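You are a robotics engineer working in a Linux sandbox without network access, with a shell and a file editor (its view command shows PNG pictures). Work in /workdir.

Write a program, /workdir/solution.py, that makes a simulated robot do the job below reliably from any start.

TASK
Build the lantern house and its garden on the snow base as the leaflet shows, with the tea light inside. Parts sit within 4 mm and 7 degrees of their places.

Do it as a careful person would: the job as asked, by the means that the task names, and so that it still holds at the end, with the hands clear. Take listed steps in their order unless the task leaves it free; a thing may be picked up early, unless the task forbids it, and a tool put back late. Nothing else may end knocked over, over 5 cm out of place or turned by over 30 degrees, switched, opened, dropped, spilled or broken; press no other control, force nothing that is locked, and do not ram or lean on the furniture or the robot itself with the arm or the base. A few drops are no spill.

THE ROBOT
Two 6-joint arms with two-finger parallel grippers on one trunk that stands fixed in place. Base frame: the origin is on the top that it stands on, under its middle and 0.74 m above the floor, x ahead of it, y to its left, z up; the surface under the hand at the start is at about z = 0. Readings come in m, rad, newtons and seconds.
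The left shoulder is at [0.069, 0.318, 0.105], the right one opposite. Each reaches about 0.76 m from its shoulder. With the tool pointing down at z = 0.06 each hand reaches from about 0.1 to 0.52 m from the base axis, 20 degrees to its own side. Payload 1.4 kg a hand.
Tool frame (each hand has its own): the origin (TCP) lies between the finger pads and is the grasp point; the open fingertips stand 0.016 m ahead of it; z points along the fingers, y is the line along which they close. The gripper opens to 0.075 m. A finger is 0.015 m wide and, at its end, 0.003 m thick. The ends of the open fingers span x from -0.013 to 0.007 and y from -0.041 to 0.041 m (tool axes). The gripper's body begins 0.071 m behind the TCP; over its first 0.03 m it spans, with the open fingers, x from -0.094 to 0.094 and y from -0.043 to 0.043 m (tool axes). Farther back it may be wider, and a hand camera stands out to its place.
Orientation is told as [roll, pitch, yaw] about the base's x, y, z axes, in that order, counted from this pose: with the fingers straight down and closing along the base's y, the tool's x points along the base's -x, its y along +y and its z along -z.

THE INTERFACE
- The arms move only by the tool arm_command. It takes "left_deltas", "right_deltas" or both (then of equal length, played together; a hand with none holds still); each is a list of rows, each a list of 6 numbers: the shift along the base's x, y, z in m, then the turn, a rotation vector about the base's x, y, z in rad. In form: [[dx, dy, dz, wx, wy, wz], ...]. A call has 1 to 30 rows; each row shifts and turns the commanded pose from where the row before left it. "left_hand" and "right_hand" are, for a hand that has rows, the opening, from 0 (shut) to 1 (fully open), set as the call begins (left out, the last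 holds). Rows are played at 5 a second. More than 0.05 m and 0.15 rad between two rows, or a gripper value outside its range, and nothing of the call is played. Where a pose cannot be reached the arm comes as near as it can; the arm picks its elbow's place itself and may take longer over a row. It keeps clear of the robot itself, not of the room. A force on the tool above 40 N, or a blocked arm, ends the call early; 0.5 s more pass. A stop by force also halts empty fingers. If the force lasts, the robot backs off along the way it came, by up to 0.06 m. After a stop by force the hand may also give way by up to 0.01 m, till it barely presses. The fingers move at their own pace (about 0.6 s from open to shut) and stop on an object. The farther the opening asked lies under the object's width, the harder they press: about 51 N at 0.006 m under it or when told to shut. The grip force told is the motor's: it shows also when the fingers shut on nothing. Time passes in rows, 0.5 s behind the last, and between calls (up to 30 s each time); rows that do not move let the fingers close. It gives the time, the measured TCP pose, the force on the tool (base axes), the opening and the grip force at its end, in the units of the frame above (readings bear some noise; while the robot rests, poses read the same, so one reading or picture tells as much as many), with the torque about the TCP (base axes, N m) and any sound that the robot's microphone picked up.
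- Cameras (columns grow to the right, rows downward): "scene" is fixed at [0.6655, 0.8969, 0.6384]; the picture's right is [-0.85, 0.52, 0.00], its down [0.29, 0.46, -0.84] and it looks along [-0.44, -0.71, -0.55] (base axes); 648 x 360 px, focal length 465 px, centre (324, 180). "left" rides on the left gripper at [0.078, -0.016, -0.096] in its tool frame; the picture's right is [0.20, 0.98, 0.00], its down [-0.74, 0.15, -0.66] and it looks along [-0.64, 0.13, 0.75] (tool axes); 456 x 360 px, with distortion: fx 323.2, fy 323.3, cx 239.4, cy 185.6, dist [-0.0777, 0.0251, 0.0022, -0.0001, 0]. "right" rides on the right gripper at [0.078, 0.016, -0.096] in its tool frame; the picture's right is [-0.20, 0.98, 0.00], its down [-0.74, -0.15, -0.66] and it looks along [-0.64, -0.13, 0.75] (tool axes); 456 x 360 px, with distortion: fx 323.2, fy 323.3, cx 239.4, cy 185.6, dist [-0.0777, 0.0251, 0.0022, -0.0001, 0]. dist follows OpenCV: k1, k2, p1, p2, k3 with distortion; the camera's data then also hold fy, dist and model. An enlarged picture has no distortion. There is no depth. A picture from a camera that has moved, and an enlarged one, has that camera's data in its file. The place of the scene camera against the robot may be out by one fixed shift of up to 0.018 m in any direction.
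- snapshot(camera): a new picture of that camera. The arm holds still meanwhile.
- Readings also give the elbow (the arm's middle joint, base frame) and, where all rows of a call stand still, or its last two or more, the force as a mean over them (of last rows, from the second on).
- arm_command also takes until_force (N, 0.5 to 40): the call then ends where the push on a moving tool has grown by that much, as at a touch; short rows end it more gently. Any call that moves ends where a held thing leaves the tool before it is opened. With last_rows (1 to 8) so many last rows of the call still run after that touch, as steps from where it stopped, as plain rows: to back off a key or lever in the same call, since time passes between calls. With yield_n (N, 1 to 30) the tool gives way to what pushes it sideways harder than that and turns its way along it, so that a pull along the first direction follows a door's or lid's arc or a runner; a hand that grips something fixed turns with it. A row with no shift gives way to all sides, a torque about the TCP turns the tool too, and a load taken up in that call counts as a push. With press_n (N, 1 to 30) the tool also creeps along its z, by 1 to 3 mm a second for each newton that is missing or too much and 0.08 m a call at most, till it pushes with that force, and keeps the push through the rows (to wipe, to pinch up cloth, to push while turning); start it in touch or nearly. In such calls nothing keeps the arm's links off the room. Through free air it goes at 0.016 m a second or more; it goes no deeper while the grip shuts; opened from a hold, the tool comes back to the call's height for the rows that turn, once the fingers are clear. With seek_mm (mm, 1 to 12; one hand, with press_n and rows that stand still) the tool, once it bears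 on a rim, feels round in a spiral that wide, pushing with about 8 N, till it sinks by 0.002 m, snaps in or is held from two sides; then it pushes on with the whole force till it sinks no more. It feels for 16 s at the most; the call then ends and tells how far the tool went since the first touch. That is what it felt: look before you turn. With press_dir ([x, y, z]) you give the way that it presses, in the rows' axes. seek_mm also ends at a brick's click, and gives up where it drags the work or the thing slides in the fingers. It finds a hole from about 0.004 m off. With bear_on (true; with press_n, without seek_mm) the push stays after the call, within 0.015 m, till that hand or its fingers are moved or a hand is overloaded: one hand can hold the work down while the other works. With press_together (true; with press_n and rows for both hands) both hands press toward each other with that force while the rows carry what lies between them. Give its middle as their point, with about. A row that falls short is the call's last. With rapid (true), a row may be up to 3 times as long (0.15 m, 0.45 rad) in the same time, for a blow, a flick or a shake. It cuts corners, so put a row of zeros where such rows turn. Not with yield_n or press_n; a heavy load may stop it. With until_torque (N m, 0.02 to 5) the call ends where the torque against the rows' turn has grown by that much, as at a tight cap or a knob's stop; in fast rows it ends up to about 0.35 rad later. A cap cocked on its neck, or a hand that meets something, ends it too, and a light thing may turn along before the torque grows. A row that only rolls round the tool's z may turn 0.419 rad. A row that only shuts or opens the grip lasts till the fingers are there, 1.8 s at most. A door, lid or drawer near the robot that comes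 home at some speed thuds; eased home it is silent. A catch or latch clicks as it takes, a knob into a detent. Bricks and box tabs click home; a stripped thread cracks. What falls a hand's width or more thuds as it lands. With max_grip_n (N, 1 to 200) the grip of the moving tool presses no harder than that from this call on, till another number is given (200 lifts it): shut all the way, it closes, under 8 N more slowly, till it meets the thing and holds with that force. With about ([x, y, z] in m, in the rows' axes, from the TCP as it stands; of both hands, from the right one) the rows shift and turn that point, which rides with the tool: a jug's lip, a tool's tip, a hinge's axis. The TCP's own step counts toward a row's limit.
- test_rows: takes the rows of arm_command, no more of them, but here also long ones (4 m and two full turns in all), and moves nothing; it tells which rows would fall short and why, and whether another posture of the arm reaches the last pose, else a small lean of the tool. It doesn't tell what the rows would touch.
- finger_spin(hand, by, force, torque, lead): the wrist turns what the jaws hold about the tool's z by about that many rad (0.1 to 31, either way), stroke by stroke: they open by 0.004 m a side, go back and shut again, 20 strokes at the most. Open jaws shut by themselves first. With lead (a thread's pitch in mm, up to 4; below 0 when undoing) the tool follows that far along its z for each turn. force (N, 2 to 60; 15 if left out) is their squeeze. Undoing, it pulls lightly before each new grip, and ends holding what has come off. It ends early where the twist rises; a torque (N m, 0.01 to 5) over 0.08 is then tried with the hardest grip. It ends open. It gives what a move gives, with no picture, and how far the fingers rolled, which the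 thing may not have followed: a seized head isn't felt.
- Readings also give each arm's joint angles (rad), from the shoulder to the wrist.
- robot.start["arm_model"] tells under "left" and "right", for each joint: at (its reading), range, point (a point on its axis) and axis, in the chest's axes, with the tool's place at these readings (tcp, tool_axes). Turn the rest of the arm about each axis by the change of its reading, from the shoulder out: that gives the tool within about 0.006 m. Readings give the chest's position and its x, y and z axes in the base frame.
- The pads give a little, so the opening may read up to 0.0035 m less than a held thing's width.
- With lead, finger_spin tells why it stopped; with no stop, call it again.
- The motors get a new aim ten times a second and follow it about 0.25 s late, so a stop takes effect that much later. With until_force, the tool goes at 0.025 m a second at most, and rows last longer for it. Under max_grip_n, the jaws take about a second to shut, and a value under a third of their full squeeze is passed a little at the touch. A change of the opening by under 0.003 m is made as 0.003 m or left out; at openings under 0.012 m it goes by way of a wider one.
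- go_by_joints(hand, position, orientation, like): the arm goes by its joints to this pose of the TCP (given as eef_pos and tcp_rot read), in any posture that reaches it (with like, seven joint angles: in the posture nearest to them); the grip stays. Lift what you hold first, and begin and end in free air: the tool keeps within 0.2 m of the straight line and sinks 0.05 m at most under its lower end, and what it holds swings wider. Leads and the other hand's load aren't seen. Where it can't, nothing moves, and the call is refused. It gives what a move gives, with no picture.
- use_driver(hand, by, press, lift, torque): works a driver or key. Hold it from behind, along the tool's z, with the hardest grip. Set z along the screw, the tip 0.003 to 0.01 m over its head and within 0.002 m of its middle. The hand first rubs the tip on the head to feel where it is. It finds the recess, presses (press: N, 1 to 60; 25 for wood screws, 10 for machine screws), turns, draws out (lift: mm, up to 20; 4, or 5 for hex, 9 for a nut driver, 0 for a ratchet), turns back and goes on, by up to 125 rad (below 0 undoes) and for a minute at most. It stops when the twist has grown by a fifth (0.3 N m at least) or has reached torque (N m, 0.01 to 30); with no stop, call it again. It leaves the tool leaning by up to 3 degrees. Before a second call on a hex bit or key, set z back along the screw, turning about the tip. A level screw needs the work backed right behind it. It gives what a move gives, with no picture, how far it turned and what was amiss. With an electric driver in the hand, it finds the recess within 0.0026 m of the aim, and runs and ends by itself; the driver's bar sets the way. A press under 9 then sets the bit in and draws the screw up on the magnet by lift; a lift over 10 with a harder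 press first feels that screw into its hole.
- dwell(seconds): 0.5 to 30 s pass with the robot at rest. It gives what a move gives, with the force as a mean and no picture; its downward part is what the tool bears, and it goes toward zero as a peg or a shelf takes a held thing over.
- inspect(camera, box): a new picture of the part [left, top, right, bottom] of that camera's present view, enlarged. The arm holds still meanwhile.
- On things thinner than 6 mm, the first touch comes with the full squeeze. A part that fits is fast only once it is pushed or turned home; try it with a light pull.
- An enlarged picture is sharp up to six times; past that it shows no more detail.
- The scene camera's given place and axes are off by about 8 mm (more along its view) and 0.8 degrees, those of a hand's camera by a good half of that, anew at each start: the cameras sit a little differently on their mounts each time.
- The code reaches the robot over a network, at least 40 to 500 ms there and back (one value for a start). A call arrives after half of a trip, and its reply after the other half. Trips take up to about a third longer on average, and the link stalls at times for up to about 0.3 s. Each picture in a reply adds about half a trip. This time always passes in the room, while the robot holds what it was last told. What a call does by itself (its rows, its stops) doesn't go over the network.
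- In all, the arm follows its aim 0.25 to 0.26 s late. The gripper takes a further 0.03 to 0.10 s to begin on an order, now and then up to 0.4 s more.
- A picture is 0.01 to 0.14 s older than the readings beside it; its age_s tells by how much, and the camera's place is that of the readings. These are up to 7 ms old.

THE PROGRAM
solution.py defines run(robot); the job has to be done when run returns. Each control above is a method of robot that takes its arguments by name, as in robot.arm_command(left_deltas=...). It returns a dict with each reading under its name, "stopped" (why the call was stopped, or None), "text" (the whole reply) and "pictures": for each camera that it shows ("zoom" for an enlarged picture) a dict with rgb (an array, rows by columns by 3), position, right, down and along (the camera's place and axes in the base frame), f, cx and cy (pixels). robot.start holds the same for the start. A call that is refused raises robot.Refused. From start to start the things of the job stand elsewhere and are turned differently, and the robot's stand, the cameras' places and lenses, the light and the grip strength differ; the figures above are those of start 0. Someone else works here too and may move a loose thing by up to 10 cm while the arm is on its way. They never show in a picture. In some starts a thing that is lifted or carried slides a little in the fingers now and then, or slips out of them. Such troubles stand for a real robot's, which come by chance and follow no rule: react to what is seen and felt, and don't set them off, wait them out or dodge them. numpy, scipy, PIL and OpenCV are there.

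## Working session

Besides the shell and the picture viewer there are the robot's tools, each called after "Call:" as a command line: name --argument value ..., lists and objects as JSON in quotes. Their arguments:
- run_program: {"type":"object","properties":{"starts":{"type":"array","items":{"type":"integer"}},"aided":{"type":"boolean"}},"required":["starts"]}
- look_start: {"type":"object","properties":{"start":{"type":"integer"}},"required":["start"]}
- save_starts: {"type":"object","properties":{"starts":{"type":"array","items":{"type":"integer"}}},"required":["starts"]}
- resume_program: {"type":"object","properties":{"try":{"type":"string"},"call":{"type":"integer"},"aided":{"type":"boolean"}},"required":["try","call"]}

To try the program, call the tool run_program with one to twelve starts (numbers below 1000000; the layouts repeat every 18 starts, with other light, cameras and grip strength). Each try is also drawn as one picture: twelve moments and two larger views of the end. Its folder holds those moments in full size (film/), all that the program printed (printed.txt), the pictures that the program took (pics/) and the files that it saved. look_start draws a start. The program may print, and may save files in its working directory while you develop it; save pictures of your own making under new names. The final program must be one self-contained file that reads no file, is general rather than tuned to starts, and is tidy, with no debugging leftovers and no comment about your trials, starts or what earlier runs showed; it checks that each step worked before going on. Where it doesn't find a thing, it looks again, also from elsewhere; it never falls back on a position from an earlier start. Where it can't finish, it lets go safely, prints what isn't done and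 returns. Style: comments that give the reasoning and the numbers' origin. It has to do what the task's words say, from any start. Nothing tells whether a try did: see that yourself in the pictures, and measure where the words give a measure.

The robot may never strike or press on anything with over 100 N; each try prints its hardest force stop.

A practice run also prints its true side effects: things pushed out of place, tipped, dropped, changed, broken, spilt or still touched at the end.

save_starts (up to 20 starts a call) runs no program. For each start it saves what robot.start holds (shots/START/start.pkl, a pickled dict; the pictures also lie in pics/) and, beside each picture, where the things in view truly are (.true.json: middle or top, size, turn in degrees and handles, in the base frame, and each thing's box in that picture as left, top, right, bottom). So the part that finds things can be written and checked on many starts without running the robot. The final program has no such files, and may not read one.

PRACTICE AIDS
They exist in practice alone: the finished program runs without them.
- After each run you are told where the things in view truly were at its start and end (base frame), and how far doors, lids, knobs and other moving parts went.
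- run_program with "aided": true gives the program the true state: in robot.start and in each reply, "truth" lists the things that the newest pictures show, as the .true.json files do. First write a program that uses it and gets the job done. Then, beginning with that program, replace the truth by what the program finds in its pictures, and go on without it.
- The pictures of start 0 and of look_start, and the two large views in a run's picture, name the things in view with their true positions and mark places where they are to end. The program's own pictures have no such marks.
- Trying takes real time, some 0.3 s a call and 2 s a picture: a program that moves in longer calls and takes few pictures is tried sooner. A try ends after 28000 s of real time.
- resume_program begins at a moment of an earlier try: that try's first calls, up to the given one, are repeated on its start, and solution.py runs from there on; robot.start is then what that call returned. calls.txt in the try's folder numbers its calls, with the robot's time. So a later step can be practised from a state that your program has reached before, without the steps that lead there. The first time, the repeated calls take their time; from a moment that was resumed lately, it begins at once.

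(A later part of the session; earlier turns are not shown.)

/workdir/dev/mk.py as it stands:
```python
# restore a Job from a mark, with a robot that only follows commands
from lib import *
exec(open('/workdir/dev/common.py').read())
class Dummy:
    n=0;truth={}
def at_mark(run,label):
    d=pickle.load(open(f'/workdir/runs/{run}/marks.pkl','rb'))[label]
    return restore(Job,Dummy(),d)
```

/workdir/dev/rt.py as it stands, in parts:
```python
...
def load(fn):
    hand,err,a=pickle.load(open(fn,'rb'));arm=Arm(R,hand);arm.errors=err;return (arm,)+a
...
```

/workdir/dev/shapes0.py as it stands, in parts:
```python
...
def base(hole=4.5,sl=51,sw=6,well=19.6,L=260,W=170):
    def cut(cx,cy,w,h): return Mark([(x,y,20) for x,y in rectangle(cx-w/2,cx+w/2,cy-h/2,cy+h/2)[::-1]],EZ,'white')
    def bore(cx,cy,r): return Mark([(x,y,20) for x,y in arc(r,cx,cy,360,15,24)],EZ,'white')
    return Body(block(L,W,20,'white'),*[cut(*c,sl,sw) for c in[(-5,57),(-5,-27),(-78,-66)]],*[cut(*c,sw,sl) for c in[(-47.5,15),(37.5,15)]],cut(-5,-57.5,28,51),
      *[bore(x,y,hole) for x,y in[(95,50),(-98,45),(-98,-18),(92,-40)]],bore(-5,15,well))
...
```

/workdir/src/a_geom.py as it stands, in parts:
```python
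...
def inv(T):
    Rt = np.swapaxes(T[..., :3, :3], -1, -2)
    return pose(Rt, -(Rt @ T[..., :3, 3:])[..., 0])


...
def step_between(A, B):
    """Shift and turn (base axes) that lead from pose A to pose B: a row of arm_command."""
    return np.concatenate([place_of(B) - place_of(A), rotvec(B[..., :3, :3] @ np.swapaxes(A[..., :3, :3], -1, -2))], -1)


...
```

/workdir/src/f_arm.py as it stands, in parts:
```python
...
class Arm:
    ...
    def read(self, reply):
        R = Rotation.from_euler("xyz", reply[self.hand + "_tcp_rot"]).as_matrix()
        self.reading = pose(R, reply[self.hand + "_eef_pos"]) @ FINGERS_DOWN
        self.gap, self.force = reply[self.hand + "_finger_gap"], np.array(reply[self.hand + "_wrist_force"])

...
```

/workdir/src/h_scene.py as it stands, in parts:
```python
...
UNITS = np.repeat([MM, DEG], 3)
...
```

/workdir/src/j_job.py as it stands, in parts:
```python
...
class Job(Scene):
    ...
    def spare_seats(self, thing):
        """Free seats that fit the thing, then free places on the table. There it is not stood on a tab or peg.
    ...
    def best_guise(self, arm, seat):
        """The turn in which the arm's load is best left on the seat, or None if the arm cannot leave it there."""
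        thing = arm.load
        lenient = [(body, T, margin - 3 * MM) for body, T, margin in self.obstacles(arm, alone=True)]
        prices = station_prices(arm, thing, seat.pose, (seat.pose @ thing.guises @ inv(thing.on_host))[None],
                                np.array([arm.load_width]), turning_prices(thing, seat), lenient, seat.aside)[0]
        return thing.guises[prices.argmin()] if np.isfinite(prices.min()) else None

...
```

Call:
run_program --starts '[54,58,60,70,81,85]' --aided true

```text
start 54: the program ran to its end; ended at 1427 s after 627 calls; force stops 0; side effects: lh fence is still touched; picture: runs/039_start54/film.png
truly, at the start (base frame, m): snow base middle [0.28, 0.32, 0.01], turned 131.0 degrees; battery tea light middle [0.142, 0.146, 0.019], turned 175.0 degrees; red door gable middle [0.491, 0.376, 0.066], turned -129.0 degrees; white back gable middle [0.533, 0.341, 0.066], turned -129.0 degrees; side wall middle [0.406, 0.445, 0.043], turned -129.0 degrees; side wall middle [0.448, 0.411, 0.043], turned -129.0 degrees; picket fence middle [0.363, 0.48, 0.029], turned -129.0 degrees; grey roof middle [0.467, 0.18, 0.04], turned -132.0 degrees; orange chimney middle [0.033, 0.16, 0.021], turned -120.0 degrees; tall fir tree middle [0.245, -0.149, 0.055], turned 54.0 degrees; small fir tree middle [0.059, 0.104, 0.038], turned 54.0 degrees; wooden snowman middle [0.299, 0.042, 0.038], turned 123.0 degrees; star post middle [0.196, -0.056, 0.063], turned -133.0 degrees; black top hat middle [0.259, 0.14, 0.009], turned -68.0 degrees; garden block middle [0.22, -0.03, 0.008], turned -133.0 degrees; lantern house leaflet middle [0.556, -0.004, 0.133], turned -135.0 degrees
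truly, at the end (base frame, m): snow base middle [0.28, 0.32, 0.01], turned 131.0 degrees; red door gable middle [0.304, 0.334, 0.07], turned 131.0 degrees; side wall middle [0.3, 0.274, 0.047], turned -139.0 degrees; side wall middle [0.245, 0.339, 0.047], turned -139.0 degrees; picket fence middle [0.381, 0.311, 0.046], turned 131.0 degrees; grey roof middle [0.271, 0.305, 0.113], turned -49.0 degrees; orange chimney middle [0.271, 0.305, 0.162], turned 72.0 degrees; tall fir tree middle [0.31, 0.217, 0.065], turned 83.0 degrees; small fir tree middle [0.18, 0.359, 0.048], turned -160.0 degrees; wooden snowman middle [0.25, 0.416, 0.048], turned 131.0 degrees; star post middle [0.358, 0.258, 0.067], turned 131.0 degrees; black top hat middle [0.259, 0.14, 0.009], turned -68.0 degrees; wall block middle [0.452, 0.408, 0.008], turned -129.0 degrees; lantern house leaflet middle [0.556, -0.004, 0.133], turned -135.0 degrees; garden block middle [0.22, -0.03, 0.008], turned -133.0 degrees
  dab [-0.8  0.6  0.7] [2.1 0.4 0.4] [0.6 0.  4.6]
   track l base  0.81 34 [-0.2  0.1  0.5] [-0.   0.1 -0.1]
   track r base  0.82 58 [1.  0.3 1.3] [ 0.1 -0.  -0.1]
   track r fence  0.54 104 [ 1.8 -2.4 -0.5] [-2.4 -0.1  0.2]
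   track l fence  0.71 90 [-2.6  0.2 -1.1] [ 0.4 -0.2  0.3]
   fused [ 0.  -0.2 -0.9 -1.1 -0.5 -0. ] [-0.1  0.  -0.1 -0.8  0.2  0.4] 1.1
   = foot [-3.1  2.5  1.6] true-est [14. -0.  0.] tilt 4 3.9
   dab [-0.3 -0.3  0.5] [ 1.8 -0.5  0. ] [-1.  -0.3  1.1]
   dab [-0.4 -0.3  0.4] [ 1.5  0.9 -0.1] [ 1.4 -0.9  2.1]
   dab [-0.8 -0.1  0.4] [-0.2 -0.9  2.9] [-0.4  0.9  2.5]
   track l base  0.84 42 [ 0.1 -0.3 -0.2] [0. 0. 0.]
   track r base  0.85 94 [ 0.5 -0.   0.7] [ 0.1 -0.  -0. ]
   track r fence WIDE 0.8 127 [-8.6 13.4 -2.8] [-2.1 -3.1  0.3]
   track l fence  0.71 90 [ 0.1 -0.2  0.1] [1.  0.2 0.2]
   fused [-4.6  1.7  3.3 -0.8 -3.7  0.7] [-3.2 12.2 -6.1 -0.8 -0.3 -0.4] 8.3
   = foot [3.2 3.6 8.5] true-est [ 9. -4. -5.] tilt 5 2.9
   dab [ 0.  -0.   3.1] [ 0.5 -0.3  5.1] [1.6 0.6 3.3]
   dab [-0.7  1.7  3.7] [-0.1  1.1  5.2] [0.7 0.4 2.4]
   dab [-1.8  0.1  4.5] [-0.5  0.8  4.9] [1.2 0.2 2.3]
   track l base  0.86 48 [-0.3 -0.   0.1] [ 0.   0.  -0.1]
   track r base  0.89 102 [ 0.4 -0.2  0.6] [ 0.  -0.  -0.1]
   track r fence WIDE 0.79 155 [-6.1 15.  -4. ] [-1.1 -0.7  0.5]
   track l fence  0.52 91 [14.1  0.8  4.6] [-1.   0.3  0.5]
   fused [ 1.8 -0.6 -1.6 -1.2 -0.7  0.2] [ 1.1  3.5 -1.6 -0.7  0.5  1.1] 3.4
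   = foot [ 8.2 -4.   3.4] true-est [-3.  0.  1.] tilt 4 2.1
  ! 624 None ['left hand out of reach, approached as far as the arm can: row 3 (row 3: joint 4 at its end (1 is at the shoulder); short by 0.005 m and 0.017 rad)']
  ! 625 None ['left hand out of reach, approached as far as the arm can: row 2 (row 2: joint 4 at its end (1 is at the shoulder); short by 0.004 m and 0.0 rad)']
the left arm stopped: a pose was out of reach; trying again
the fence cannot be set down as it is held; trying again
   track l fence  0.8 147 [-2.5  0.7 -1.2] [ 1.4 -0.1  0.5]
the fence cannot be handed over as it is held; trying again
the fence cannot be set down as it is held; trying again
the fence cannot be set down as it is held; trying again
the fence cannot be set down as it is held; trying again
the fence cannot be set down as it is held; trying again
the fence cannot be set down as it is held; trying again
the fence cannot be set down as it is held; trying again
TROUBLE the fence does not get into its place
cpu 294 calls 627 pics 219 MB 1614

start 58: the program ran to its end; ended at 1291 s after 519 calls; force stops 0; side effects: none; picture: runs/039_start58/film.png
truly, at the start (base frame, m): snow base middle [0.305, -0.064, 0.01], turned -88.0 degrees; battery tea light middle [0.478, 0.017, 0.019], turned -135.0 degrees; white back gable middle [0.384, 0.245, 0.066], turned -64.0 degrees; side wall middle [0.237, 0.172, 0.043], turned -64.0 degrees; side wall middle [0.286, 0.196, 0.043], turned -64.0 degrees; picket fence middle [0.187, 0.147, 0.029], turned -64.0 degrees; grey roof middle [0.475, -0.115, 0.04], turned 95.0 degrees; orange chimney middle [0.371, -0.433, 0.021], turned 167.0 degrees; tall fir tree middle [0.443, -0.446, 0.055], turned -104.0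 degrees; small fir tree middle [0.157, -0.072, 0.038], turned -39.0 degrees; wooden snowman middle [0.563, -0.322, 0.038], turned 106.0 degrees; star post middle [0.39, -0.31, 0.063], turned -90.0 degrees; black top hat middle [0.154, -0.4, 0.009], turned 152.0 degrees; wall block middle [0.29, 0.198, 0.008], turned -64.0 degrees; garden block middle [0.39, -0.275, 0.008], turned -90.0 degrees; lantern house leaflet middle [0.646, -0.06, 0.133], turned -90.0 degrees
truly, at the end (base frame, m): snow base middle [0.305, -0.064, 0.01], turned -88.0 degrees; red door gable middle [0.278, -0.06, 0.07], turned -88.0 degrees; side wall middle [0.318, -0.016, 0.047], turned 2.0 degrees; picket fence middle [0.237, 0.011, 0.033], turned -88.0 degrees; grey roof middle [0.319, -0.059, 0.113], turned 92.0 degrees; orange chimney middle [0.319, -0.059, 0.162], turned -154.0 degrees; tall fir tree middle [0.347, 0.035, 0.065], turned 158.0 degrees; small fir tree middle [0.359, -0.157, 0.048], turned 90.0 degrees; wooden snowman middle [0.269, -0.158, 0.048], turned -89.0 degrees; star post middle [0.284, 0.033, 0.067], turned -88.0 degrees; black top hat middle [0.269, -0.158, 0.086], turned 56.0 degrees
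0. -0. -0.  0.]
   track r right wall  0.64 44 [-0.7 -0.4 -0.3] [ 0.  -0.1 -0.2]
   check right wall [-0.8 -0.4 -0.3  0.  -0.1 -0.2]
   track r red gable  0.83 106 [ 0.  -0.3 -0.2] [-0.  -0.1 -0.3]
   check red gable [ 0.3 -0.1 -0.2  0.1 -0.  -0.3]
   track l red gable  0.87 118 [-0.  -0.2 -0.1] [ 0.1 -0.1  0.5]
   check red gable [ 0.3 -0.1 -0.1  0.1  0.1  0.5]
   track r white gable  0.13 2 [ 0.3 -0.7 -0. ] [0.  0.  0.1]
   track l white gable  0.0 0 [0. 0. 0.] [0. 0. 0.]
   track r roof  0.87 194 [-0.9  0.5 -0.6] [-0.2 -0.2  0.2]
   check roof [-1.1  0.7 -0.6 -0.2 -0.2  0.2]
   track l roof  0.86 152 [-0.8 -1.2 -0.6] [-0.  -0.5  0.2]
   check roof [-1.1 -1.2 -0.6 -0.  -0.5  0.2]
   track r chimney  0.67 52 [-0.8  0.9 -0.6] [-0.3  0.1 -0. ]
   check chimney [-0.7  1.  -0.6 -0.3  0.1 -0. ]
   track l chimney  0.74 58 [-1.3 -1.1 -0.6] [ 0.2  0.  -0. ]
   check chimney [-1.3 -1.1 -0.6  0.2  0.  -0. ]
   track r tall tree  0.23 9 [-0.2 -0.1 -0.1] [ 0.  -0.1 -0. ]
   track l tall tree  0.79 85 [ 0.3 -0.1 -0.1] [-0. -0.  0.]
   check tall tree [ 0.1  0.2 -0.1  0.  -0.   0. ]
   track r base  0.75 24 [-0.7  1.2 -0.5] [-0.   0.  -0.1]
   track l base  0.86 142 [ 0.5  1.3 -1.4] [-0.4 -0.1 -0.5]
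   track r tall tree  0.6 104 [-0.1  0.5 -0.8] [0.3 0.5 0. ]
   check tall tree [-0.2  0.4 -0.8 -0.5  0.3  0. ]
   track l tall tree  0.95 178 [ 0.2 -0.2  0.1] [ 0.1 -0.1 -0. ]
   check tall tree [ 0.3  0.1  0.1  0.1  0.1 -0. ]
   track r small tree  0.85 128 [ 0.2  0.2 -0.5] [ 0.1 -0.3  0. ]
   check small tree [-0.1  0.  -0.5  0.3  0.1  0. ]
   track l small tree  0.0 0 [0. 0. 0.] [0. 0. 0.]
   track r star  0.74 89 [ 0.5 -0.3 -0.1] [ 0.1 -0.1  0. ]
   check star [ 0.4  0.4 -0.1  0.1  0.1  0. ]
   track l star  0.93 136 [ 0.3 -0.2 -0.4] [-0.1 -0.1 -0. ]
   check star [ 0.2  0.2 -0.4  0.1 -0.1 -0. ]
   track r snowman  0.59 69 [ 0.5  0.1 -0.1] [-0.  -0.1 -0. ]
   check snowman [-0.1  0.5 -0.1  0.1 -0.  -0. ]
   track l snowman  0.66 92 [ 0.  -0.3  0.1] [ 0.1  0.  -0. ]
   check snowman [ 0.4  0.1  0.1 -0.   0.1 -0. ]
   track r fence  0.82 129 [ 0.9 -0.3  0.1] [ 0.3  0.4 -0.4]
   check fence [ 0.4  1.   0.  -0.3  0.3 -0.4]
   track l fence  0.93 153 [ 1.  -0.1 -0.1] [-0.4  0.6  0.2]
   check fence [ 0.   1.2 -0.1 -0.6 -0.3  0.2]
   track r hat  0.88 75 [-0.1 -0.6 -0.5] [ 0.  -0.1 -0. ]
   check hat [ 0.6 -0.1 -0.5  0.1  0.  -0. ]
   track l hat  0.87 74 [-0.3 -0.7 -0.2] [ 0.2  0.  -0. ]
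   check hat [ 0.7 -0.3 -0.2 -0.   0.2  0. ]
BUILT
cpu 272 calls 519 pics 186 MB 1587

start 60: the program ran to its end; ended at 1440 s after 526 calls; force stops 0; side effects: none; picture: runs/039_start60/film.png
truly, at the start (base frame, m): snow base middle [0.279, 0.117, 0.01], turned -91.0 degrees; battery tea light middle [0.138, 0.247, 0.019], turned -178.0 degrees; red door gable middle [0.342, 0.396, 0.066], turned -91.0 degrees; white back gable middle [0.397, 0.394, 0.066], turned -91.0 degrees; side wall middle [0.233, 0.398, 0.043], turned -91.0 degrees; side wall middle [0.288, 0.397, 0.043], turned -91.0 degrees; picket fence middle [0.178, 0.399, 0.029], turned -91.0 degrees; grey roof middle [0.451, 0.242, 0.04], turned -81.0 degrees; orange chimney middle [0.089, 0.026, 0.021], turned 20.0 degrees; tall fir tree middle [0.42, 0.123, 0.055], turned -143.0 degrees; small fir tree middle [0.52, -0.101, 0.038], turned 85.0 degrees; wooden snowman middle [0.587, -0.114, 0.038], turned -43.0 degrees; star post middle [0.405, -0.13, 0.063], turned -90.0 degrees; garden block middle [0.405, -0.095, 0.008], turned -90.0 degrees; wall block middle [0.293, 0.397, 0.008], turned -91.0 degrees
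truly, at the end (base frame, m): snow base middle [0.279, 0.117, 0.01], turned -91.0 degrees; red door gable middle [0.252, 0.122, 0.07], turned 89.0 degrees; side wall middle [0.295, 0.164, 0.047], turned 179.0 degrees; side wall middle [0.293, 0.079, 0.047], turned 179.0 degrees; picket fence middle [0.215, 0.196, 0.033], turned -91.0 degrees; grey roof middle [0.293, 0.122, 0.113], turned -91.0 degrees; orange chimney middle [0.293, 0.121, 0.162], turned 115.0 degrees; tall fir tree middle [0.326, 0.214, 0.065], turned -135.0 degrees; small fir tree middle [0.327, 0.021, 0.048], turned 122.0 degrees; wooden snowman middle [0.237, 0.026, 0.048], turned -91.0 degrees; star post middle [0.263, 0.215, 0.067], turned -91.0 degrees; black top hat middle [0.237, 0.026, 0.086], turned -11.0 degrees
end 519 260
   track r base  0.93 153 [0.4 4.  3.3] [ 0.3  0.2 -0. ]
   track l base  0.86 94 [1.8 2.4 3. ] [ 0.1  0.2 -0.1]
   track r left wall  0.0 0 [ 0. -0. -0.] [ 0.  0. -0.]
   track l left wall  0.9 47 [0.3 0.1 0.1] [ 0.1  0.  -0.2]
   check left wall [ 0.4  0.   0.1  0.1  0.  -0.2]
   track r right wall  0.88 65 [ 0.3 -0.3 -0.1] [0.  0.1 0.1]
   check right wall [ 0.3 -0.3 -0.1  0.   0.1  0.1]
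   track l right wall  0.0 0 [0. 0. 0.] [0. 0. 0.]
   track r red gable  0.82 115 [0.  0.1 0. ] [-0.1 -0.1 -0.3]
   check red gable [-0.2 -0.1  0.   0.1 -0.1 -0.3]
   track l red gable  0.85 128 [0.1 0.  0. ] [0.1 0.  0.3]
   check red gable [ 0.1  0.1  0.  -0.   0.1  0.3]
   track r white gable  0.71 15 [ 0. -0. -0.] [0. 0. 0.]
   check white gable [ 0.  0.  0. -0.  0.  0.]
   track l white gable  0.0 0 [0. 0. 0.] [0. 0. 0.]
   track r roof  0.88 147 [-1.2  0.4  0. ] [ 0.   0.1 -0.1]
   check roof [-1.2  0.4  0.   0.   0.1 -0.1]
   track l roof  0.82 167 [ 0.6 -0.8 -0.1] [-0.2  0.5 -1.2]
   check roof [ 0.9 -0.7 -0.1 -0.2  0.5 -1.2]
   track r chimney  0.69 54 [-0.2  0.5  0.1] [-0.2  0.1  0. ]
   check chimney [-0.2  0.6  0.1 -0.2  0.1  0. ]
   track l chimney WIDE 0.82 53 [-0.4 -1.  -0.3] [-2.8 -2.2 -0.1]
   check chimney [-1.2  0.1 -0.4 -2.8 -2.3 -0.1]
   track r tall tree  0.0 0 [0. 0. 0.] [0. 0. 0.]
   track l tall tree  0.92 174 [ 0.6 -0.6 -0.4] [-0.   0.2  0. ]
   check tall tree [ 0.5  0.8 -0.4 -0.2 -0.   0. ]
   track r small tree  0.93 139 [ 0.6  0.2 -0.4] [ 0.1 -0.   0. ]
   check small tree [-0.2  0.6 -0.4  0.   0.1  0. ]
   track l small tree  0.0 0 [0. 0. 0.] [0. 0. 0.]
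   track r star  0.78 101 [ 0.2  0.2 -0.1] [-0.  -0.1 -0.1]
   check star [-0.2  0.2 -0.1  0.1 -0.  -0.1]
   track l star  0.86 119 [ 0.3 -0.  -0.2] [-0.1 -0.   0. ]
   check star [-0.1  0.3 -0.2  0.  -0.1  0. ]
   track r snowman  0.8 101 [-0.2  0.3 -0.4] [ 0.  -0.1  0. ]
   check snowman [-0.3 -0.3 -0.4  0.1  0.   0. ]
   track l snowman  0.77 110 [-0.4  0.2 -0.2] [ 0.3  0.1 -0. ]
   check snowman [ 0.  -0.3 -0.2 -0.1  0.3 -0. ]
   track r fence  0.91 136 [ 0.7 -0.3 -0.1] [ 0.2  0.9 -0.2]
   check fence [ 0.4  1.  -0.2 -0.9  0.1 -0.2]
   track l fence  0.84 53 [1.4 0.6 0.1] [0.  0.3 0. ]
   check fence [-0.6  1.5  0.1 -0.3  0.   0. ]
   track r hat  0.92 78 [-0.8 -0.1 -0.7] [ 0.1 -0.2  0. ]
   check hat [ 0.1 -0.8 -0.7  0.2  0.1  0. ]
   track l hat  0.79 67 [-1.3 -0.3 -0.7] [ 0.1 -0.1 -0. ]
   check hat [ 0.3 -1.3 -0.7  0.1  0.1 -0. ]
BUILT
cpu 265 calls 526 pics 191 MB 1585

start 70: the program ran to its end; ended at 1311 s after 532 calls; force stops 0; side effects: none; picture: runs/039_start70/film.png
truly, at the start (base frame, m): snow base middle [0.3, 0.04, 0.01], turned -90.0 degrees; battery tea light middle [0.114, -0.012, 0.019], turned -19.0 degrees; red door gable middle [0.416, 0.335, 0.066], turned -68.0 degrees; white back gable middle [0.467, 0.356, 0.066], turned -68.0 degrees; side wall middle [0.314, 0.295, 0.043], turned -68.0 degrees; side wall middle [0.365, 0.315, 0.043], turned -68.0 degrees; picket fence middle [0.263, 0.274, 0.029], turned -68.0 degrees; grey roof middle [0.467, 0.016, 0.04], turned -86.0 degrees; orange chimney middle [0.495, -0.096, 0.021], turned -125.0 degrees; tall fir tree middle [0.47, -0.311, 0.055], turned -45.0 degrees; small fir tree middle [0.215, -0.17, 0.038], turned -49.0 degrees; wooden snowman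 middle [0.139, 0.122, 0.038], turned -59.0 degrees; star post middle [0.405, -0.23, 0.063], turned -90.0 degrees; black top hat middle [0.384, -0.336, 0.009], turned -19.0 degrees; garden block middle [0.405, -0.195, 0.008], turned -90.0 degrees; wall block middle [0.37, 0.317, 0.008], turned -68.0 degrees
truly, at the end (base frame, m): snow base middle [0.3, 0.04, 0.01], turned -90.0 degrees; red door gable middle [0.272, 0.045, 0.07], turned -90.0 degrees; white back gable middle [0.357, 0.045, 0.07], turned -90.0 degrees; side wall middle [0.315, 0.088, 0.047], turned 0.0 degrees; picket fence middle [0.234, 0.118, 0.033], turned -90.0 degrees; grey roof middle [0.313, 0.045, 0.113], turned -90.0 degrees; orange chimney middle [0.313, 0.045, 0.162], turned -99.0 degrees; tall fir tree middle [0.345, 0.138, 0.065], turned -96.0 degrees; small fir tree middle [0.35, -0.055, 0.048], turned -28.0 degrees; wooden snowman middle [0.26, -0.052, 0.048], turned -90.0 degrees; star post middle [0.282, 0.138, 0.067], turned -90.0 degrees; black top hat middle [0.26, -0.052, 0.086], turned -168.0 degrees
[ 0.  -0.  -0.2]
   track l base  0.79 128 [0.8 1.2 0.3] [ 0.1 -0.  -0.1]
   track r left wall  0.86 31 [-1.8  2.2 -0. ] [-0.3 -0.2 -0.3]
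   check left wall [-1.9  2.4 -0.  -0.3 -0.2 -0.3]
   track l left wall  0.9 52 [ 0.   0.1 -0.1] [ 0.  -0.  -0.1]
   check left wall [ 0.   0.1 -0.1  0.  -0.  -0.1]
   track r right wall  0.54 41 [-0.2 -0.3 -0.2] [-0. -0. -0.]
   check right wall [-0.2 -0.3 -0.2 -0.  -0.  -0. ]
   track l right wall  0.0 0 [-0. -0.  0.] [ 0. -0. -0.]
   track r red gable  0.92 116 [ 0.2  0.3 -0.2] [-0.2 -0.1 -0.4]
   check red gable [-0.6  0.2 -0.2  0.1 -0.2 -0.4]
   track l red gable  0.66 80 [-0.3  0.1 -0.3] [ 0.1 -0.5  0.4]
   check red gable [-0.  -0.8 -0.3  0.5  0.1  0.5]
   track r white gable  0.15 3 [-0.2  0.7  0. ] [-0.1 -0.  -0. ]
   track l white gable  0.59 13 [-0.2 -0.2  0. ] [-0.1  0.1  0. ]
   track r roof  0.85 151 [-1.1  0.4  0.3] [ 0.2 -0.1 -0.1]
   check roof [-1.1  0.3  0.3  0.2 -0.1 -0.1]
   track l roof  0.8 167 [-2.3 -1.2  0.1] [ 0.1 -0.   0.3]
   check roof [-2.4 -1.3  0.1  0.1 -0.   0.3]
   track r chimney  0.81 65 [-0.2  0.4 -0.5] [-0.1  0.2 -0. ]
   check chimney [-0.2  0.4 -0.5 -0.1  0.2 -0. ]
   track l chimney  0.0 0 [0. 0. 0.] [0. 0. 0.]
   track r tall tree  0.82 102 [ 0.3 -0.1 -0.2] [-0.1 -0.1  0. ]
   check tall tree [-0.1  0.3 -0.2  0.1 -0.1  0. ]
   track l tall tree  0.93 173 [ 0.4 -0.6 -0.5] [-0.1 -0.2 -0. ]
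   check tall tree [ 0.6  0.2 -0.5  0.2 -0.1 -0. ]
   track r small tree  0.91 115 [ 0.2  0.4 -0.1] [0.2 0.2 0. ]
   check small tree [-0.2  0.3 -0.1 -0.2  0.2  0. ]
   track l small tree  0.0 0 [0. 0. 0.] [0. 0. 0.]
   track r star  0.77 37 [ 0.   0.1 -0. ] [-0.1 -0.1 -0. ]
   check star [-0.1 -0.  -0.   0.1 -0.1 -0. ]
   track l star  0.87 124 [ 0.1 -0.  -0.3] [ 0.  -0.2 -0. ]
   check star [ 0.  -0.1 -0.3  0.2  0.  -0. ]
   track r snowman  0.81 114 [ 0.7 -0.2 -0. ] [-0.1  0.2  0. ]
   check snowman [ 0.2  0.8 -0.  -0.2 -0.1  0. ]
   track l snowman  0.58 74 [ 0.4 -0.5  0.4] [ 0.1  0.1 -0. ]
   check snowman [ 0.6  0.4  0.4 -0.1  0.1 -0. ]
   track r fence  0.9 154 [ 0.6 -0.4 -0. ] [ 0.3  0.3 -0.1]
   check fence [ 0.5  0.8 -0.1 -0.3  0.3 -0.1]
   track l fence  0.87 135 [ 0.7  0.2 -0. ] [-0.1  1.   0.1]
   check fence [-0.2  1.1 -0.1 -1.  -0.1  0.1]
   track r hat  0.87 74 [ 0.8 -0.3 -0.2] [-0.1  0.2  0. ]
   check hat [ 0.3  0.8 -0.2 -0.2 -0.1  0. ]
   track l hat  0.89 75 [ 0.4 -0.2 -0.2] [ 0.1  0.  -0. ]
   check hat [ 0.3  0.4 -0.2 -0.   0.1 -0. ]
BUILT
cpu 270 calls 532 pics 192 MB 1490

start 81: the program ran to its end; ended at 1205 s after 506 calls; force stops 0; side effects: none; picture: runs/039_start81/film.png
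truly, at the start (base frame, m): snow base middle [0.29, -0.037, 0.01], turned -86.0 degrees; battery tea light middle [0.284, -0.376, 0.019], turned -140.0 degrees; red door gable middle [0.376, 0.267, 0.066], turned -68.0 degrees; white back gable middle [0.433, 0.29, 0.066], turned -68.0 degrees; side wall middle [0.281, 0.228, 0.043], turned -68.0 degrees; side wall middle [0.331, 0.249, 0.043], turned -68.0 degrees; picket fence middle [0.23, 0.207, 0.029], turned -68.0 degrees; grey roof middle [0.468, 0.036, 0.04], turned -86.0 degrees; orange chimney middle [0.151, -0.056, 0.021], turned 29.0 degrees; tall fir tree middle [0.367, -0.378, 0.055], turned -175.0 degrees; small fir tree middle [0.442, -0.383, 0.038], turned -50.0 degrees; wooden snowman middle [0.144, -0.18, 0.038], turned 111.0 degrees; star post middle [0.408, -0.277, 0.063], turned -92.0 degrees; black top hat middle [0.213, -0.345, 0.009], turned -56.0 degrees; garden block middle [0.405, -0.245, 0.008], turned -90.0 degrees; wall block middle [0.336, 0.251, 0.008], turned -68.0 degrees
truly, at the end (base frame, m): snow base middle [0.29, -0.037, 0.01], turned -86.0 degrees; red door gable middle [0.262, -0.034, 0.07], turned -87.0 degrees; white back gable middle [0.346, -0.029, 0.07], turned -87.0 degrees; side wall middle [0.302, 0.011, 0.047], turned 4.0 degrees; picket fence middle [0.219, 0.037, 0.033], turned -86.0 degrees; grey roof middle [0.306, -0.031, 0.113], turned -87.0 degrees; orange chimney middle [0.306, -0.031, 0.162], turned 18.0 degrees; tall fir tree middle [0.329, 0.063, 0.065], turned 101.0 degrees; small fir tree middle [0.345, -0.129, 0.048], turned -10.0 degrees; wooden snowman middle [0.255, -0.131, 0.048], turned -86.0 degrees; star post middle [0.266, 0.06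, 0.067], turned -86.0 degrees; black top hat middle [0.255, -0.132, 0.086], turned -55.0 degrees
-0.   0.1  0.  -0.1]
   track r right wall  0.61 35 [-0.1 -0.4 -0.2] [ 0.1  0.1 -0. ]
   check right wall [-0.1 -0.5 -0.2  0.1  0.  -0. ]
   track l right wall  0.0 0 [ 0.  0. -0.] [-0.  0. -0.]
   track r red gable  0.76 111 [ 0.4 -0.1  0. ] [-0.   0.1 -0.4]
   check red gable [ 0.1  0.5  0.  -0.1 -0.  -0.4]
   track l red gable  0.79 110 [ 0.2 -0.2  0.1] [ 0.2 -0.3  0.4]
   check red gable [ 0.4 -0.1  0.1  0.4  0.2  0.4]
   track r white gable  0.24 4 [ 0. -0. -0.] [-0. -0.  0.]
   track l white gable  0.69 11 [-0.2 -0.2  0. ] [ 0. -0.  0.]
   track r roof  0.91 172 [0.8 0.2 0.2] [-0.3 -0.3 -0.1]
   check roof [ 0.6  0.3  0.2 -0.3 -0.3 -0.1]
   track l roof  0.88 173 [ 0.3 -0.8  0.9] [ 0.2 -0.3  0.1]
   check roof [-0.  -0.9  0.9  0.2 -0.4  0.1]
   track r chimney  0.25 7 [ 0.4 -0.4  0.1] [ 0.  0. -0.]
   track l chimney  0.8 75 [-0.  -1.1  0.8] [ 0.3  0.  -0. ]
   check chimney [-0.1 -1.2  0.8  0.3  0.  -0. ]
   track r tall tree  0.29 15 [ 0.  -0.5 -0.4] [ 0.1 -0.  -0. ]
   track l tall tree  0.89 108 [ 0.2 -0.2  0.2] [ 0.2  0.1 -0. ]
   check tall tree [ 0.4  0.4  0.2 -0.1  0.2 -0. ]
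   track r base  0.92 174 [-2.2  1.4 -0.3] [0.1 0.1 0.1]
   track l base  0.92 114 [0.5 2.2 1.4] [-0.  -0.4 -0.3]
   track r tall tree  0.85 138 [ 0.3 -0.1 -0.5] [ 0.1 -0.2 -0. ]
   check tall tree [ 0.2  0.  -0.5  0.2  0.1 -0. ]
   track l tall tree  0.92 171 [0.1 0.  0.6] [ 0.4  0.  -0. ]
   check tall tree [ 0.3  0.   0.6  0.   0.4 -0. ]
   track r small tree  0.66 27 [-0.1  0.2 -0. ] [ 0. -0.  0.]
   check small tree [-0.2 -0.2 -0.   0.   0.   0. ]
   track l small tree  0.0 0 [0. 0. 0.] [0. 0. 0.]
   track r star  0.81 107 [ 0.4  0.2 -0.2] [ 0.  -0.1 -0.1]
   check star [-0.1  0.2 -0.2  0.1  0.  -0.1]
   track l star  0.86 120 [ 0.3 -0.4  0.1] [ 0.1 -0.1  0.2]
   check star [0.4 0.2 0.1 0.1 0.1 0.2]
   track r snowman  0.67 85 [ 0.1 -0.3 -0.1] [-0.1  0.1 -0. ]
   check snowman [ 0.2  0.2 -0.1 -0.1 -0.1 -0. ]
   track l snowman  0.78 107 [-0.5 -0.6  0.3] [0.2 0.2 0. ]
   check snowman [ 0.7 -0.4  0.3 -0.2  0.2  0. ]
   track r fence  0.86 131 [ 0.7 -0.  -0.1] [-0.1  0.7 -0.2]
   check fence [ 0.1  1.  -0.1 -0.7 -0.  -0.2]
   track l fence  0.89 135 [0.6 0.  0. ] [-0.2  1.2  0.2]
   check fence [ 0.   1.1  0.  -1.2 -0.1  0.2]
   track r hat  0.89 64 [ 0.2 -0.3 -0.6] [ 0.1 -0.1 -0. ]
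   check hat [ 0.4  0.2 -0.6  0.1  0.1 -0. ]
   track l hat  0.87 74 [-0.8 -0.9  0.2] [ 0.2 -0.  -0. ]
   check hat [ 0.9 -0.9  0.2  0.   0.2 -0. ]
BUILT
cpu 263 calls 506 pics 188 MB 1577

start 85: the program ran to its end; ended at 1202 s after 497 calls; force stops 0; side effects: none; picture: runs/039_start85/film.png
truly, at the start (base frame, m): snow base middle [0.298, 0.22, 0.01], turned -131.0 degrees; battery tea light middle [0.347, 0.064, 0.019], turned -99.0 degrees; red door gable middle [0.463, 0.387, 0.066], turned -135.0 degrees; white back gable middle [0.502, 0.348, 0.066], turned -135.0 degrees; side wall middle [0.385, 0.465, 0.043], turned -135.0 degrees; side wall middle [0.424, 0.426, 0.043], turned -135.0 degrees; picket fence middle [0.346, 0.504, 0.029], turned -135.0 degrees; grey roof middle [0.444, 0.13, 0.04], turned -133.0 degrees; orange chimney middle [0.146, 0.319, 0.021], turned -29.0 degrees; tall fir tree middle [0.125, -0.107, 0.055], turned -113.0 degrees; small fir tree middle [-0.042, 0.08, 0.038], turned -97.0 degrees; wooden snowman middle [0.231, -0.189, 0.038], turned -172.0 degrees; star post middle [0.187, -0.021, 0.063], turned -132.0 degrees; black top hat middle [0.324, -0.174, 0.009], turned -30.0 degrees; garden block middle [0.21, 0.005, 0.008], turned -132.0 degrees; wall block middle [0.428, 0.423, 0.008], turned -135.0 degrees
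truly, at the end (base frame, m): snow base middle [0.298, 0.22, 0.01], turned -131.0 degrees; red door gable middle [0.281, 0.241, 0.07], turned -131.0 degrees; white back gable middle [0.344, 0.186, 0.07], turned -131.0 degrees; side wall middle [0.341, 0.245, 0.047], turned 139.0 degrees; picket fence middle [0.3, 0.322, 0.033], turned -131.0 degrees; grey roof middle [0.312, 0.214, 0.113], turned -131.0 degrees; orange chimney middle [0.311, 0.214, 0.162], turned 125.0 degrees; tall fir tree middle [0.397, 0.263, 0.065], turned 159.0 degrees; wooden snowman middle [0.207, 0.177, 0.048], turned -132.0 degrees; star post middle [0.351, 0.307, 0.067], turned 49.0 degrees; black top hat middle [0.207, 0.177, 0.086], turned 10.0 degrees
 0.22] -131.0
# mark end 491 235
   track r base  0.66 107 [ 3.  -1.1  0.6] [-0.   0.2 -0.2]
   track l base  0.92 130 [ 1.7  1.  -1. ] [ 0.3 -0.1  0. ]
   track r left wall  0.0 0 [-0.  0. -0.] [-0. -0.  0.]
   track l left wall  0.9 55 [-0.1  0.1 -0.2] [ 0.1  0.1 -0.2]
   check left wall [ 0.   0.  -0.2 -0.   0.1 -0.2]
   track r right wall  0.84 53 [ 0.2 -0.4 -0.1] [0.1 0.1 0.1]
   check right wall [ 0.5 -0.2 -0.1 -0.   0.1  0.1]
   track l right wall  0.0 0 [0. 0. 0.] [0. 0. 0.]
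   track r red gable  0.65 74 [-0.2 -0.2 -0.2] [-0.1 -0.1 -0.3]
   check red gable [ 0.3 -0.2 -0.2  0.1 -0.  -0.3]
   track l red gable  0.91 127 [-0.1 -0.2 -0.1] [-0.  -0.2  0.4]
   check red gable [ 0.3 -0.1 -0.1  0.2  0.1  0.4]
   track r white gable  0.68 13 [-0.  -0.2  0. ] [-0.  0.  0.]
   track l white gable  0.31 4 [ 0.1  0.  -0. ] [ 0. -0. -0.]
   track r roof  0.88 185 [ 0.2  0.9 -0.1] [-0.2  0.1 -0. ]
   check roof [-0.5  0.9 -0.1 -0.2 -0.  -0. ]
   track l roof  0.8 126 [-0.8 -0.9 -0.3] [ 0.  -0.2  0.1]
   check roof [ 0.  -1.3 -0.3  0.1 -0.1  0.1]
   track r chimney  0.78 61 [-0.   0.7 -0.1] [-0.  -0.1  0. ]
   check chimney [-0.5  0.5 -0.1  0.  -0.1  0. ]
   track l chimney  0.0 0 [0. 0. 0.] [0. 0. 0.]
   track r tall tree  0.47 29 [-0.3 -0.2 -0.3] [ 0.1 -0.1 -0. ]
   check tall tree [ 0.6 -0.1 -0.3  0.   0.2  0. ]
   track l tall tree  0.78 93 [-0.1 -0.5 -0.1] [-0.1  0.  -0. ]
   check tall tree [ 0.4  0.2 -0.1  0.  -0.1 -0. ]
   track r small tree  0.89 133 [ 0.4 -0.  -0.4] [-0.  -0.2  0. ]
   check small tree [-0.1  0.2 -0.4  0.2  0.2  0. ]
   track l small tree  0.0 0 [0. 0. 0.] [0. 0. 0.]
   track r star  0.73 75 [1.1 0.7 0.9] [-0.4  0.3 -0.1]
   check star [-1.8  0.3  0.9  0.  -0.5 -0.1]
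   track l star  0.87 109 [ 0.   0.1 -0.2] [-1.1  2.1 -0.1]
   check star [-2.3  0.7 -0.3 -0.8 -2.2 -0.1]
   track r snowman  0.63 76 [ 0.3  0.1 -0.1] [0.4 0.  0. ]
   check snowman [-0.   0.3 -0.1 -0.3  0.3  0. ]
   track l snowman  0.85 62 [-0.2  0.   0.2] [ 0.2 -0.1  0. ]
   check snowman [ 0.2 -0.1  0.2 -0.1  0.2  0. ]
   track r fence  0.79 122 [ 0.9 -0.8  0. ] [ 0.2  0.3 -0.1]
   check fence [-0.   1.3 -0.  -0.4 -0.  -0.1]
   track l fence  0.85 150 [ 0.6 -1.3 -0.3] [0.3 0.5 0.1]
   check fence [ 0.5  1.5 -0.4 -0.5 -0.1  0.1]
   track r hat  0.88 75 [ 0.1 -0.2 -0.2] [-0.1  0.  -0. ]
   check hat [ 0.1  0.2 -0.2  0.  -0.  -0. ]
   track l hat  0.89 51 [-0.6  0.3 -0.4] [ 0.1  0.  -0. ]
   check hat [ 0.2 -0.6 -0.4 -0.1  0.  -0. ]
BUILT
cpu 242 calls 497 pics 178 MB 1522
```

```bash
cd /workdir; cat dev/sum.py | head -30; python dev/sum.py 039 2>&1 | cut -c1-400; grep -c resync runs/039*/printed.txt; awk '/# mark fence/{f=1} f' runs/039_start54/printed.txt | cut -c1-140 | head -50
```

```text
# one line for each part of a run
import sys,re
for d in sys.argv[1:]:
    txt=open(f'/workdir/runs/{d}/printed.txt').read();print('==',d)
    secs=re.split(r'# mark (?!over)',txt)
    print('  survey:',' '.join(l[:60] for l in secs[0].split('\n') if l and not l.startswith(('find','   track'))),'finds',secs[0].count('find '))
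    for sec in secs[1:]:
        L=sec.split('\n');plans=[l.split() for l in L if l.startswith('  plan')];true=[l[7:].split(' base')[0] for l in L if 'TRUE' in l]
        odd=[l.strip()[:90] for l in L[1:] if l and not l.startswith(('  ','# ','find')) or 'WATCH' in l or l.startswith('  !') or 'nowatch' in l or 'back' in l]
        print(' %-22s'%L[0],plans and ' '.join(plans[-1][1:]),'| grips',sec.count('  grip'),'dabs',sec.count(' dab '),'wide',sec.count('WIDE'),'|',*true[-1:])
        for o in odd[:8]: print('        ',o)
Traceback (most recent call last):
  File "/workdir/dev/sum.py", line 4, in <module>
    txt=open(f'/workdir/runs/{d}/printed.txt').read();print('==',d)
        ~~~~^^^^^^^^^^^^^^^^^^^^^^^^^^^^^^^^^^
FileNotFoundError: [Errno 2] No such file or directory: '/workdir/runs/039/printed.txt'
runs/039_start54/printed.txt:0
runs/039_start58/printed.txt:0
runs/039_start60/printed.txt:0
runs/039_start70/printed.txt:0
runs/039_start81/printed.txt:0
runs/039_start85/printed.txt:0
# mark fence 545 267
  plan left 1.8 0 -15 
   track l rack  0.65 236 [ 0.6 -0.8  0.2] [ 0.1 -0.1  0. ]
   track l fence  0.88 143 [-0.   0.1 -0.2] [ 0.1  0.  -0.1]
  plan left 1.9 0 -15 
   track l rack  0.62 233 [-0.7  1.6  0.2] [-0.   0.1  0.2]
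  grip [-0.2 -0.5 -0.5 -0.   0.1  0.2] gap 4.3 5.0
   track l base  0.88 51 [ 1.2 -1.1 -0.3] [-0.1 -0.   0.1]
  watch 200 0.83 0.84 0.35 [-0.46 -0.84 -0.29] 0.06
   track l base  0.89 49 [ 0.1 -0.1 -0.1] [-0.1 -0.  -0. ]
   track r base  0.91 68 [-1.9 -1.6 -2.4] [ 0.   0.1 -0.4]
   track r fence  0.81 158 [ 1.2  2.4 -0.4] [ 1.1 -0.6  0.6]
   track l fence  0.78 76 [-0.3  0.1  0.2] [ 0.1 -0.2  0. ]
   fused [-0.3  0.4  0.8  0.7 -0.2  0.5] [ 1.1  2.4 -1.1  0.7 -0.3  0.1] 1.1
   = foot [-0.2 -0.1 21.5] true-est [-1.  1. -1.] tilt 1 1.4
# mark over fence 561 273
   track l base  0.85 45 [-0.1 -0.2  0.1] [-0.   0.  -0.1]
   track r base  0.76 45 [0.4 0.1 0.2] [-0.  -0.  -0.1]
   track r fence  0.81 167 [ 0.9  2.1 -0.7] [ 0.9 -0.5  0.3]
   track l fence  0.81 79 [ 0.4  0.  -0.4] [1.8 0.4 0.6]
   fused [ 0.7 -0.3  0.2  0.6 -1.4  1.1] [ 1.5  2.6 -1.2  1.1 -0.5  0.2] 2.1
   = foot [-0.9  0.6  3.7] true-est [-1. -0.  0.] tilt 2 3.0
   dab [0. 0. 0.] [ 0.3  0.6 -6.6] [0.5 0.7 0. ]
     on [ 0.4  0.3 -8.8] [-0.3 -0.6  1.5]
     on [-0.5  1.1 -9.1] [0.3 0.1 2.8]
   track l base  0.79 31 [ 0.3 -0.8 -0.3] [-0.   0.  -0.2]
   track r base  0.63 27 [0.7 0.4 0.4] [-0. -0.  0.]
   track l fence  0.77 40 [ 0.3  0.5 -0.6] [-0.1  0.1  0.3]
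   = foot [ 0.8  0.5 -8.4] true-est [-1.  0. -1.] tilt 1 1.9
   home True [0.8 0.5 1.1] [0.3 0.1 2.8]
   track l base  0.78 47 [-0.2  0.8  0.3] [-0.   0.   0.2]
   track r base  0.63 27 [1.  0.5 0.6] [-0. -0.  0.]
   track l fence WIDE 0.72 135 [ 4.9 -1.7  2.4] [9.8 1.2 0.5]
   = foot [-4.5 -2.4 -7. ] true-est [ 7.  2. -2.] tilt 0 8.5
   sits True False [-7.6 -0.3  2.2 -5.6 -8.1  0.8]
  plan left 5.4 1 10 
   track l base  0.81 39 [0.2 0.4 0.2] [ 0.  0. -0.]
   track l fence  0.71 127 [ 0.3 -2.4  0.3] [-1.   1.4 -1.5]
  plan left 5.7 1 10 
   track l base  0.48 99 [-1.4  1.9 -0.2] [-0.2  0.   0.3]
  grip [-0.4  0.2  0.5 -0.2 -0.1 -0.1] gap 4.3 5.0
   track l base  0.86 59 [-0.8  0.1 -0.2] [-0.1  0.1  0.2]
  watch 200 0.83 0.87 0.4 [-0.61 -0.61 -0.5 ] 0.19
   track l base  0.84 53 [ 0.1 -0.1 -0.5] [-0.   0.1  0. ]
   track r base  0.86 111 [ 2.5 -3.1 -0.3] [ 0.1 -0.1 -0.8]
   track r fence  0.41 79 [ 0.5  0.8 -5. ] [-1.5  0.6 -1.8]
   track l fence  0.61 81 [-2.1 -0.3  0. ] [ 0.  -0.1 -0.2]
   = foot [-4.7 -1.6 16.9] true-est [11. -1. -3.] tilt 9 1.6
# mark over fence 592 283
   track l base  0.89 55 [-0.3  0.2  0.1] [-0.   0.1  0. ]
```

```bash
cd /workdir; python dev/sum.py 039_start{54,58,60,70,81,85} | cut -c1-150 | grep -v "grips 1 dabs [123] wide 0" ; cd dev; cat > x29.py <<'E'
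from mk import *
sc=at_mark('039_start54','over fence+')
shots,log,P,E=pickle.load(open(f'/workdir/runs/039_start54/out.pkl','rb'))
L=sc.arms[0];th=sc.things['fence'];print('before',(step_between(np.eye(4),inv(th.on_host))/UNITS).round(1))
L.read([r for k,kw,r in log if 'left_eef_pos' in r][-1]);sc.arms[1].read([r for k,kw,r in log if 'left_eef_pos' in r][-1]);th.pose=P['fence'];sc.base.pose=P['base']
print(inv(th.on_host).round(3))
for seat in [th.home]+sc.spare_seats(th): print(seat.host and seat.host.name,sc.best_guise(L,seat) is not None,end='; ')
E
OMP_NUM_THREADS=1 python x29.py
```

```text
== 039_start54
  survey:  finds 9
 roof 212 137           left 2.6 0 -20 | grips 1 dabs 5 wide 0 | [0. 2. 1.] foot 0.073 tilt 0 yaw 90
         WATCH 250 red gable (array([0.303, 0.334, 0.07 ]), 0) -> [0.306 0.336 0.07 ] 4 131.0
         WATCH 251 red gable (array([0.306, 0.336, 0.07 ]), 4) -> [0.304 0.334 0.07 ] 0 131.0
 chimney 269 166        left 1.7 0 -20 | grips 2 dabs 5 wide 0 | [-1.  3. -0.] foot 0.141 tilt 0 yaw -150
         ! 276 None ["left hand out of reach, approached as far as the arm can: row 3 (row 3: the a
         the left arm stopped: a pose was out of reach; trying again
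         ! 285 None ["left hand out of reach, approached as far as the arm can: row 4 (row 4: the a
         the left arm stopped: a pose was out of reach; trying again
         ! 297 None ["left hand out of reach, approached as far as the arm can: row 7 (row 7: the a
         the left arm stopped: a pose was out of reach; trying again
 tall tree 379 221      right 4.1 0 -40 | grips 1 dabs 1 wide 1 | [ 0.  1. -0.] foot 0.01 tilt 0 yaw -48
 small tree 412 234     left 0.9 0 0 | grips 1 dabs 4 wide 3 | [ 1. -1.  1.] foot 0.01 tilt 1 yaw 69
         WATCH 527 star (array([0.356, 0.255, 0.067]), 2) -> [0.358 0.258 0.067] 1 131.0
 fence 545 267          left 5.7 1 10 | grips 2 dabs 10 wide 3 |
         ! 624 None ['left hand out of reach, approached as far as the arm can: row 3 (row 3: joint
         ! 625 None ['left hand out of reach, approached as far as the arm can: row 2 (row 2: joint
         the left arm stopped: a pose was out of reach; trying again
         the fence cannot be set down as it is held; trying again
         the fence cannot be handed over as it is held; trying again
         the fence cannot be set down as it is held; trying again
         the fence cannot be set down as it is held; trying again
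         the fence cannot be set down as it is held; trying again
== 039_start58
  survey:  finds 10
 tea light 60 96        right 4.3 0 15 | grips 1 dabs 1 wide 4 | [1. 1. 0.] foot 0.013 tilt 0 yaw -36
         WATCH 65 roof (array([ 0.475, -0.115,  0.04 ]), 0) -> [ 0.463 -0.088  0.04 ] 0 93.0
         WATCH 72 tea light (array([0.478, 0.017, 0.019]), 0) -> [0.476 0.015 0.019] 0 -136.0
 right wall 123 113     left 2.1 0 -30 | grips 1 dabs 1 wide 1 | [0. 1. 1.] foot 0.011 tilt 0 yaw 0
 roof 224 157           right 2.3 0 -20 | grips 1 dabs 1 wide 1 | [ 0. -1.  1.] foot 0.073 tilt 0 yaw 90
         the roof is not where it was; trying again
 tall tree 290 189      right 2.4 0 15 | grips 1 dabs 1 wide 1 | [1. 0. 0.] foot 0.01 tilt 0 yaw -114
 end 502 262            [] | grips 0 dabs 0 wide 0 |
         BUILT
         cpu 272 calls 519 pics 186 MB 1587
== 039_start60
  survey:  finds 9
 tea light 58 94        left 3.5 0 10 | grips 1 dabs 1 wide 1 | [-0. -0. -0.] foot 0.013 tilt 0 yaw -24
 white gable 178 136    left 1.3 0 20 | grips 1 dabs 7 wide 0 | [ 0. -0. -0.] foot 0.011 tilt 0 yaw -180
         the white gable does not get over its place; trying again
 chimney 272 178        left 1.3 0 -30 | grips 1 dabs 3 wide 1 | [ 1. -1.  0.] foot 0.141 tilt 0 yaw 116
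 small tree 341 201     right 4.8 0 10 | grips 1 dabs 1 wide 1 | [ 0. -0.  0.] foot 0.01 tilt 0 yaw -147
 hat 471 240            right 4.0 0 5 | grips 1 dabs 4 wide 2 | [-0. -1.  0.] foot 0.076 tilt 1 yaw 80
 end 519 260            [] | grips 0 dabs 0 wide 1 |
         BUILT
         cpu 265 calls 526 pics 191 MB 1585
== 039_start70
  survey:  finds 9
 tea light 52 86        left 2.9 0 0 | grips 1 dabs 1 wide 2 | [-0. -1.  0.] foot 0.013 tilt 0 yaw 12
 tall tree 283 172      left 2.1 0 15 | grips 2 dabs 2 wide 0 | [ 0. -0. -0.] foot 0.01 tilt 0 yaw -6
 snowman 406 219        left 0.6 0 10 | grips 1 dabs 3 wide 1 | [ 0. -0.  0.] foot 0.01 tilt 0 yaw 0
         WATCH 510 snowman (array([ 0.26 , -0.052,  0.048]), 0) -> [ 0.262 -0.051  0.048] 4 -90.0
         WATCH 512 snowman (array([ 0.262, -0.051,  0.048]), 4) -> [ 0.26  -0.052  0.048] 0 -90.0
 end 525 263            [] | grips 0 dabs 0 wide 0 |
         BUILT
         cpu 270 calls 532 pics 192 MB 1490
== 039_start81
  survey:  finds 9
 red gable 146 126      left 2.2 1 -10 | grips 1 dabs 2 wide 1 | [ 0. -1. -0.] foot 0.011 tilt 0 yaw 0
         WATCH 155 fence (array([0.23 , 0.207, 0.029]), 0) -> [0.225 0.212 0.029] 0 -71.0
         WATCH 367 garden block (array([ 0.405, -0.245,  0.008]), 0) -> [ 0.408 -0.245  0.008] 0 -8
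 end 493 255            [] | grips 0 dabs 0 wide 0 |
         BUILT
         cpu 263 calls 506 pics 188 MB 1577
== 039_start85
  survey:  finds 9
 tea light 54 84        left 2.9 0 0 | grips 1 dabs 1 wide 1 | [1. 0. 0.] foot 0.013 tilt 0 yaw 152
 chimney 240 157        left 2.4 0 30 | grips 1 dabs 4 wide 2 | [ 0. -0.  1.] foot 0.141 tilt 0 yaw 166
 tall tree 292 181      left 1.4 0 15 | grips 1 dabs 1 wide 1 | [1. 2. 0.] foot 0.01 tilt 0 yaw -70
 star 358 201           left 2.8 0 -5 | grips 1 dabs 4 wide 0 | [-2.  1.  1.] foot 0.009 tilt 3 yaw -180
         nowatch left
 fence 437 218          left 1.6 0 -15 | grips 1 dabs 1 wide 1 | [-0.  2.  0.] foot 0.011 tilt 0 yaw 0
         nowatch left
 end 491 235            [] | grips 0 dabs 0 wide 0 |
         BUILT
         cpu 242 calls 497 pics 178 MB 1522
before [ -13.1   -0.3   40.  -179.3    0.4  -15.7]
[[ 0.95   0.009  0.312 -0.027]
 [ 0.006 -1.     0.01  -0.001]
 [ 0.312 -0.007 -0.95   0.04 ]
 [ 0.     0.     0.     1.   ]]
base False; rack False; rack False; rack False; rack False; rack False; None False; None False; None False; None False; None False; None False; None False; None False; None False; None False; None False; None False; None False; None False; None False; None False; None False; None False; None False; None False; None False; None False; None False; None False; 
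```

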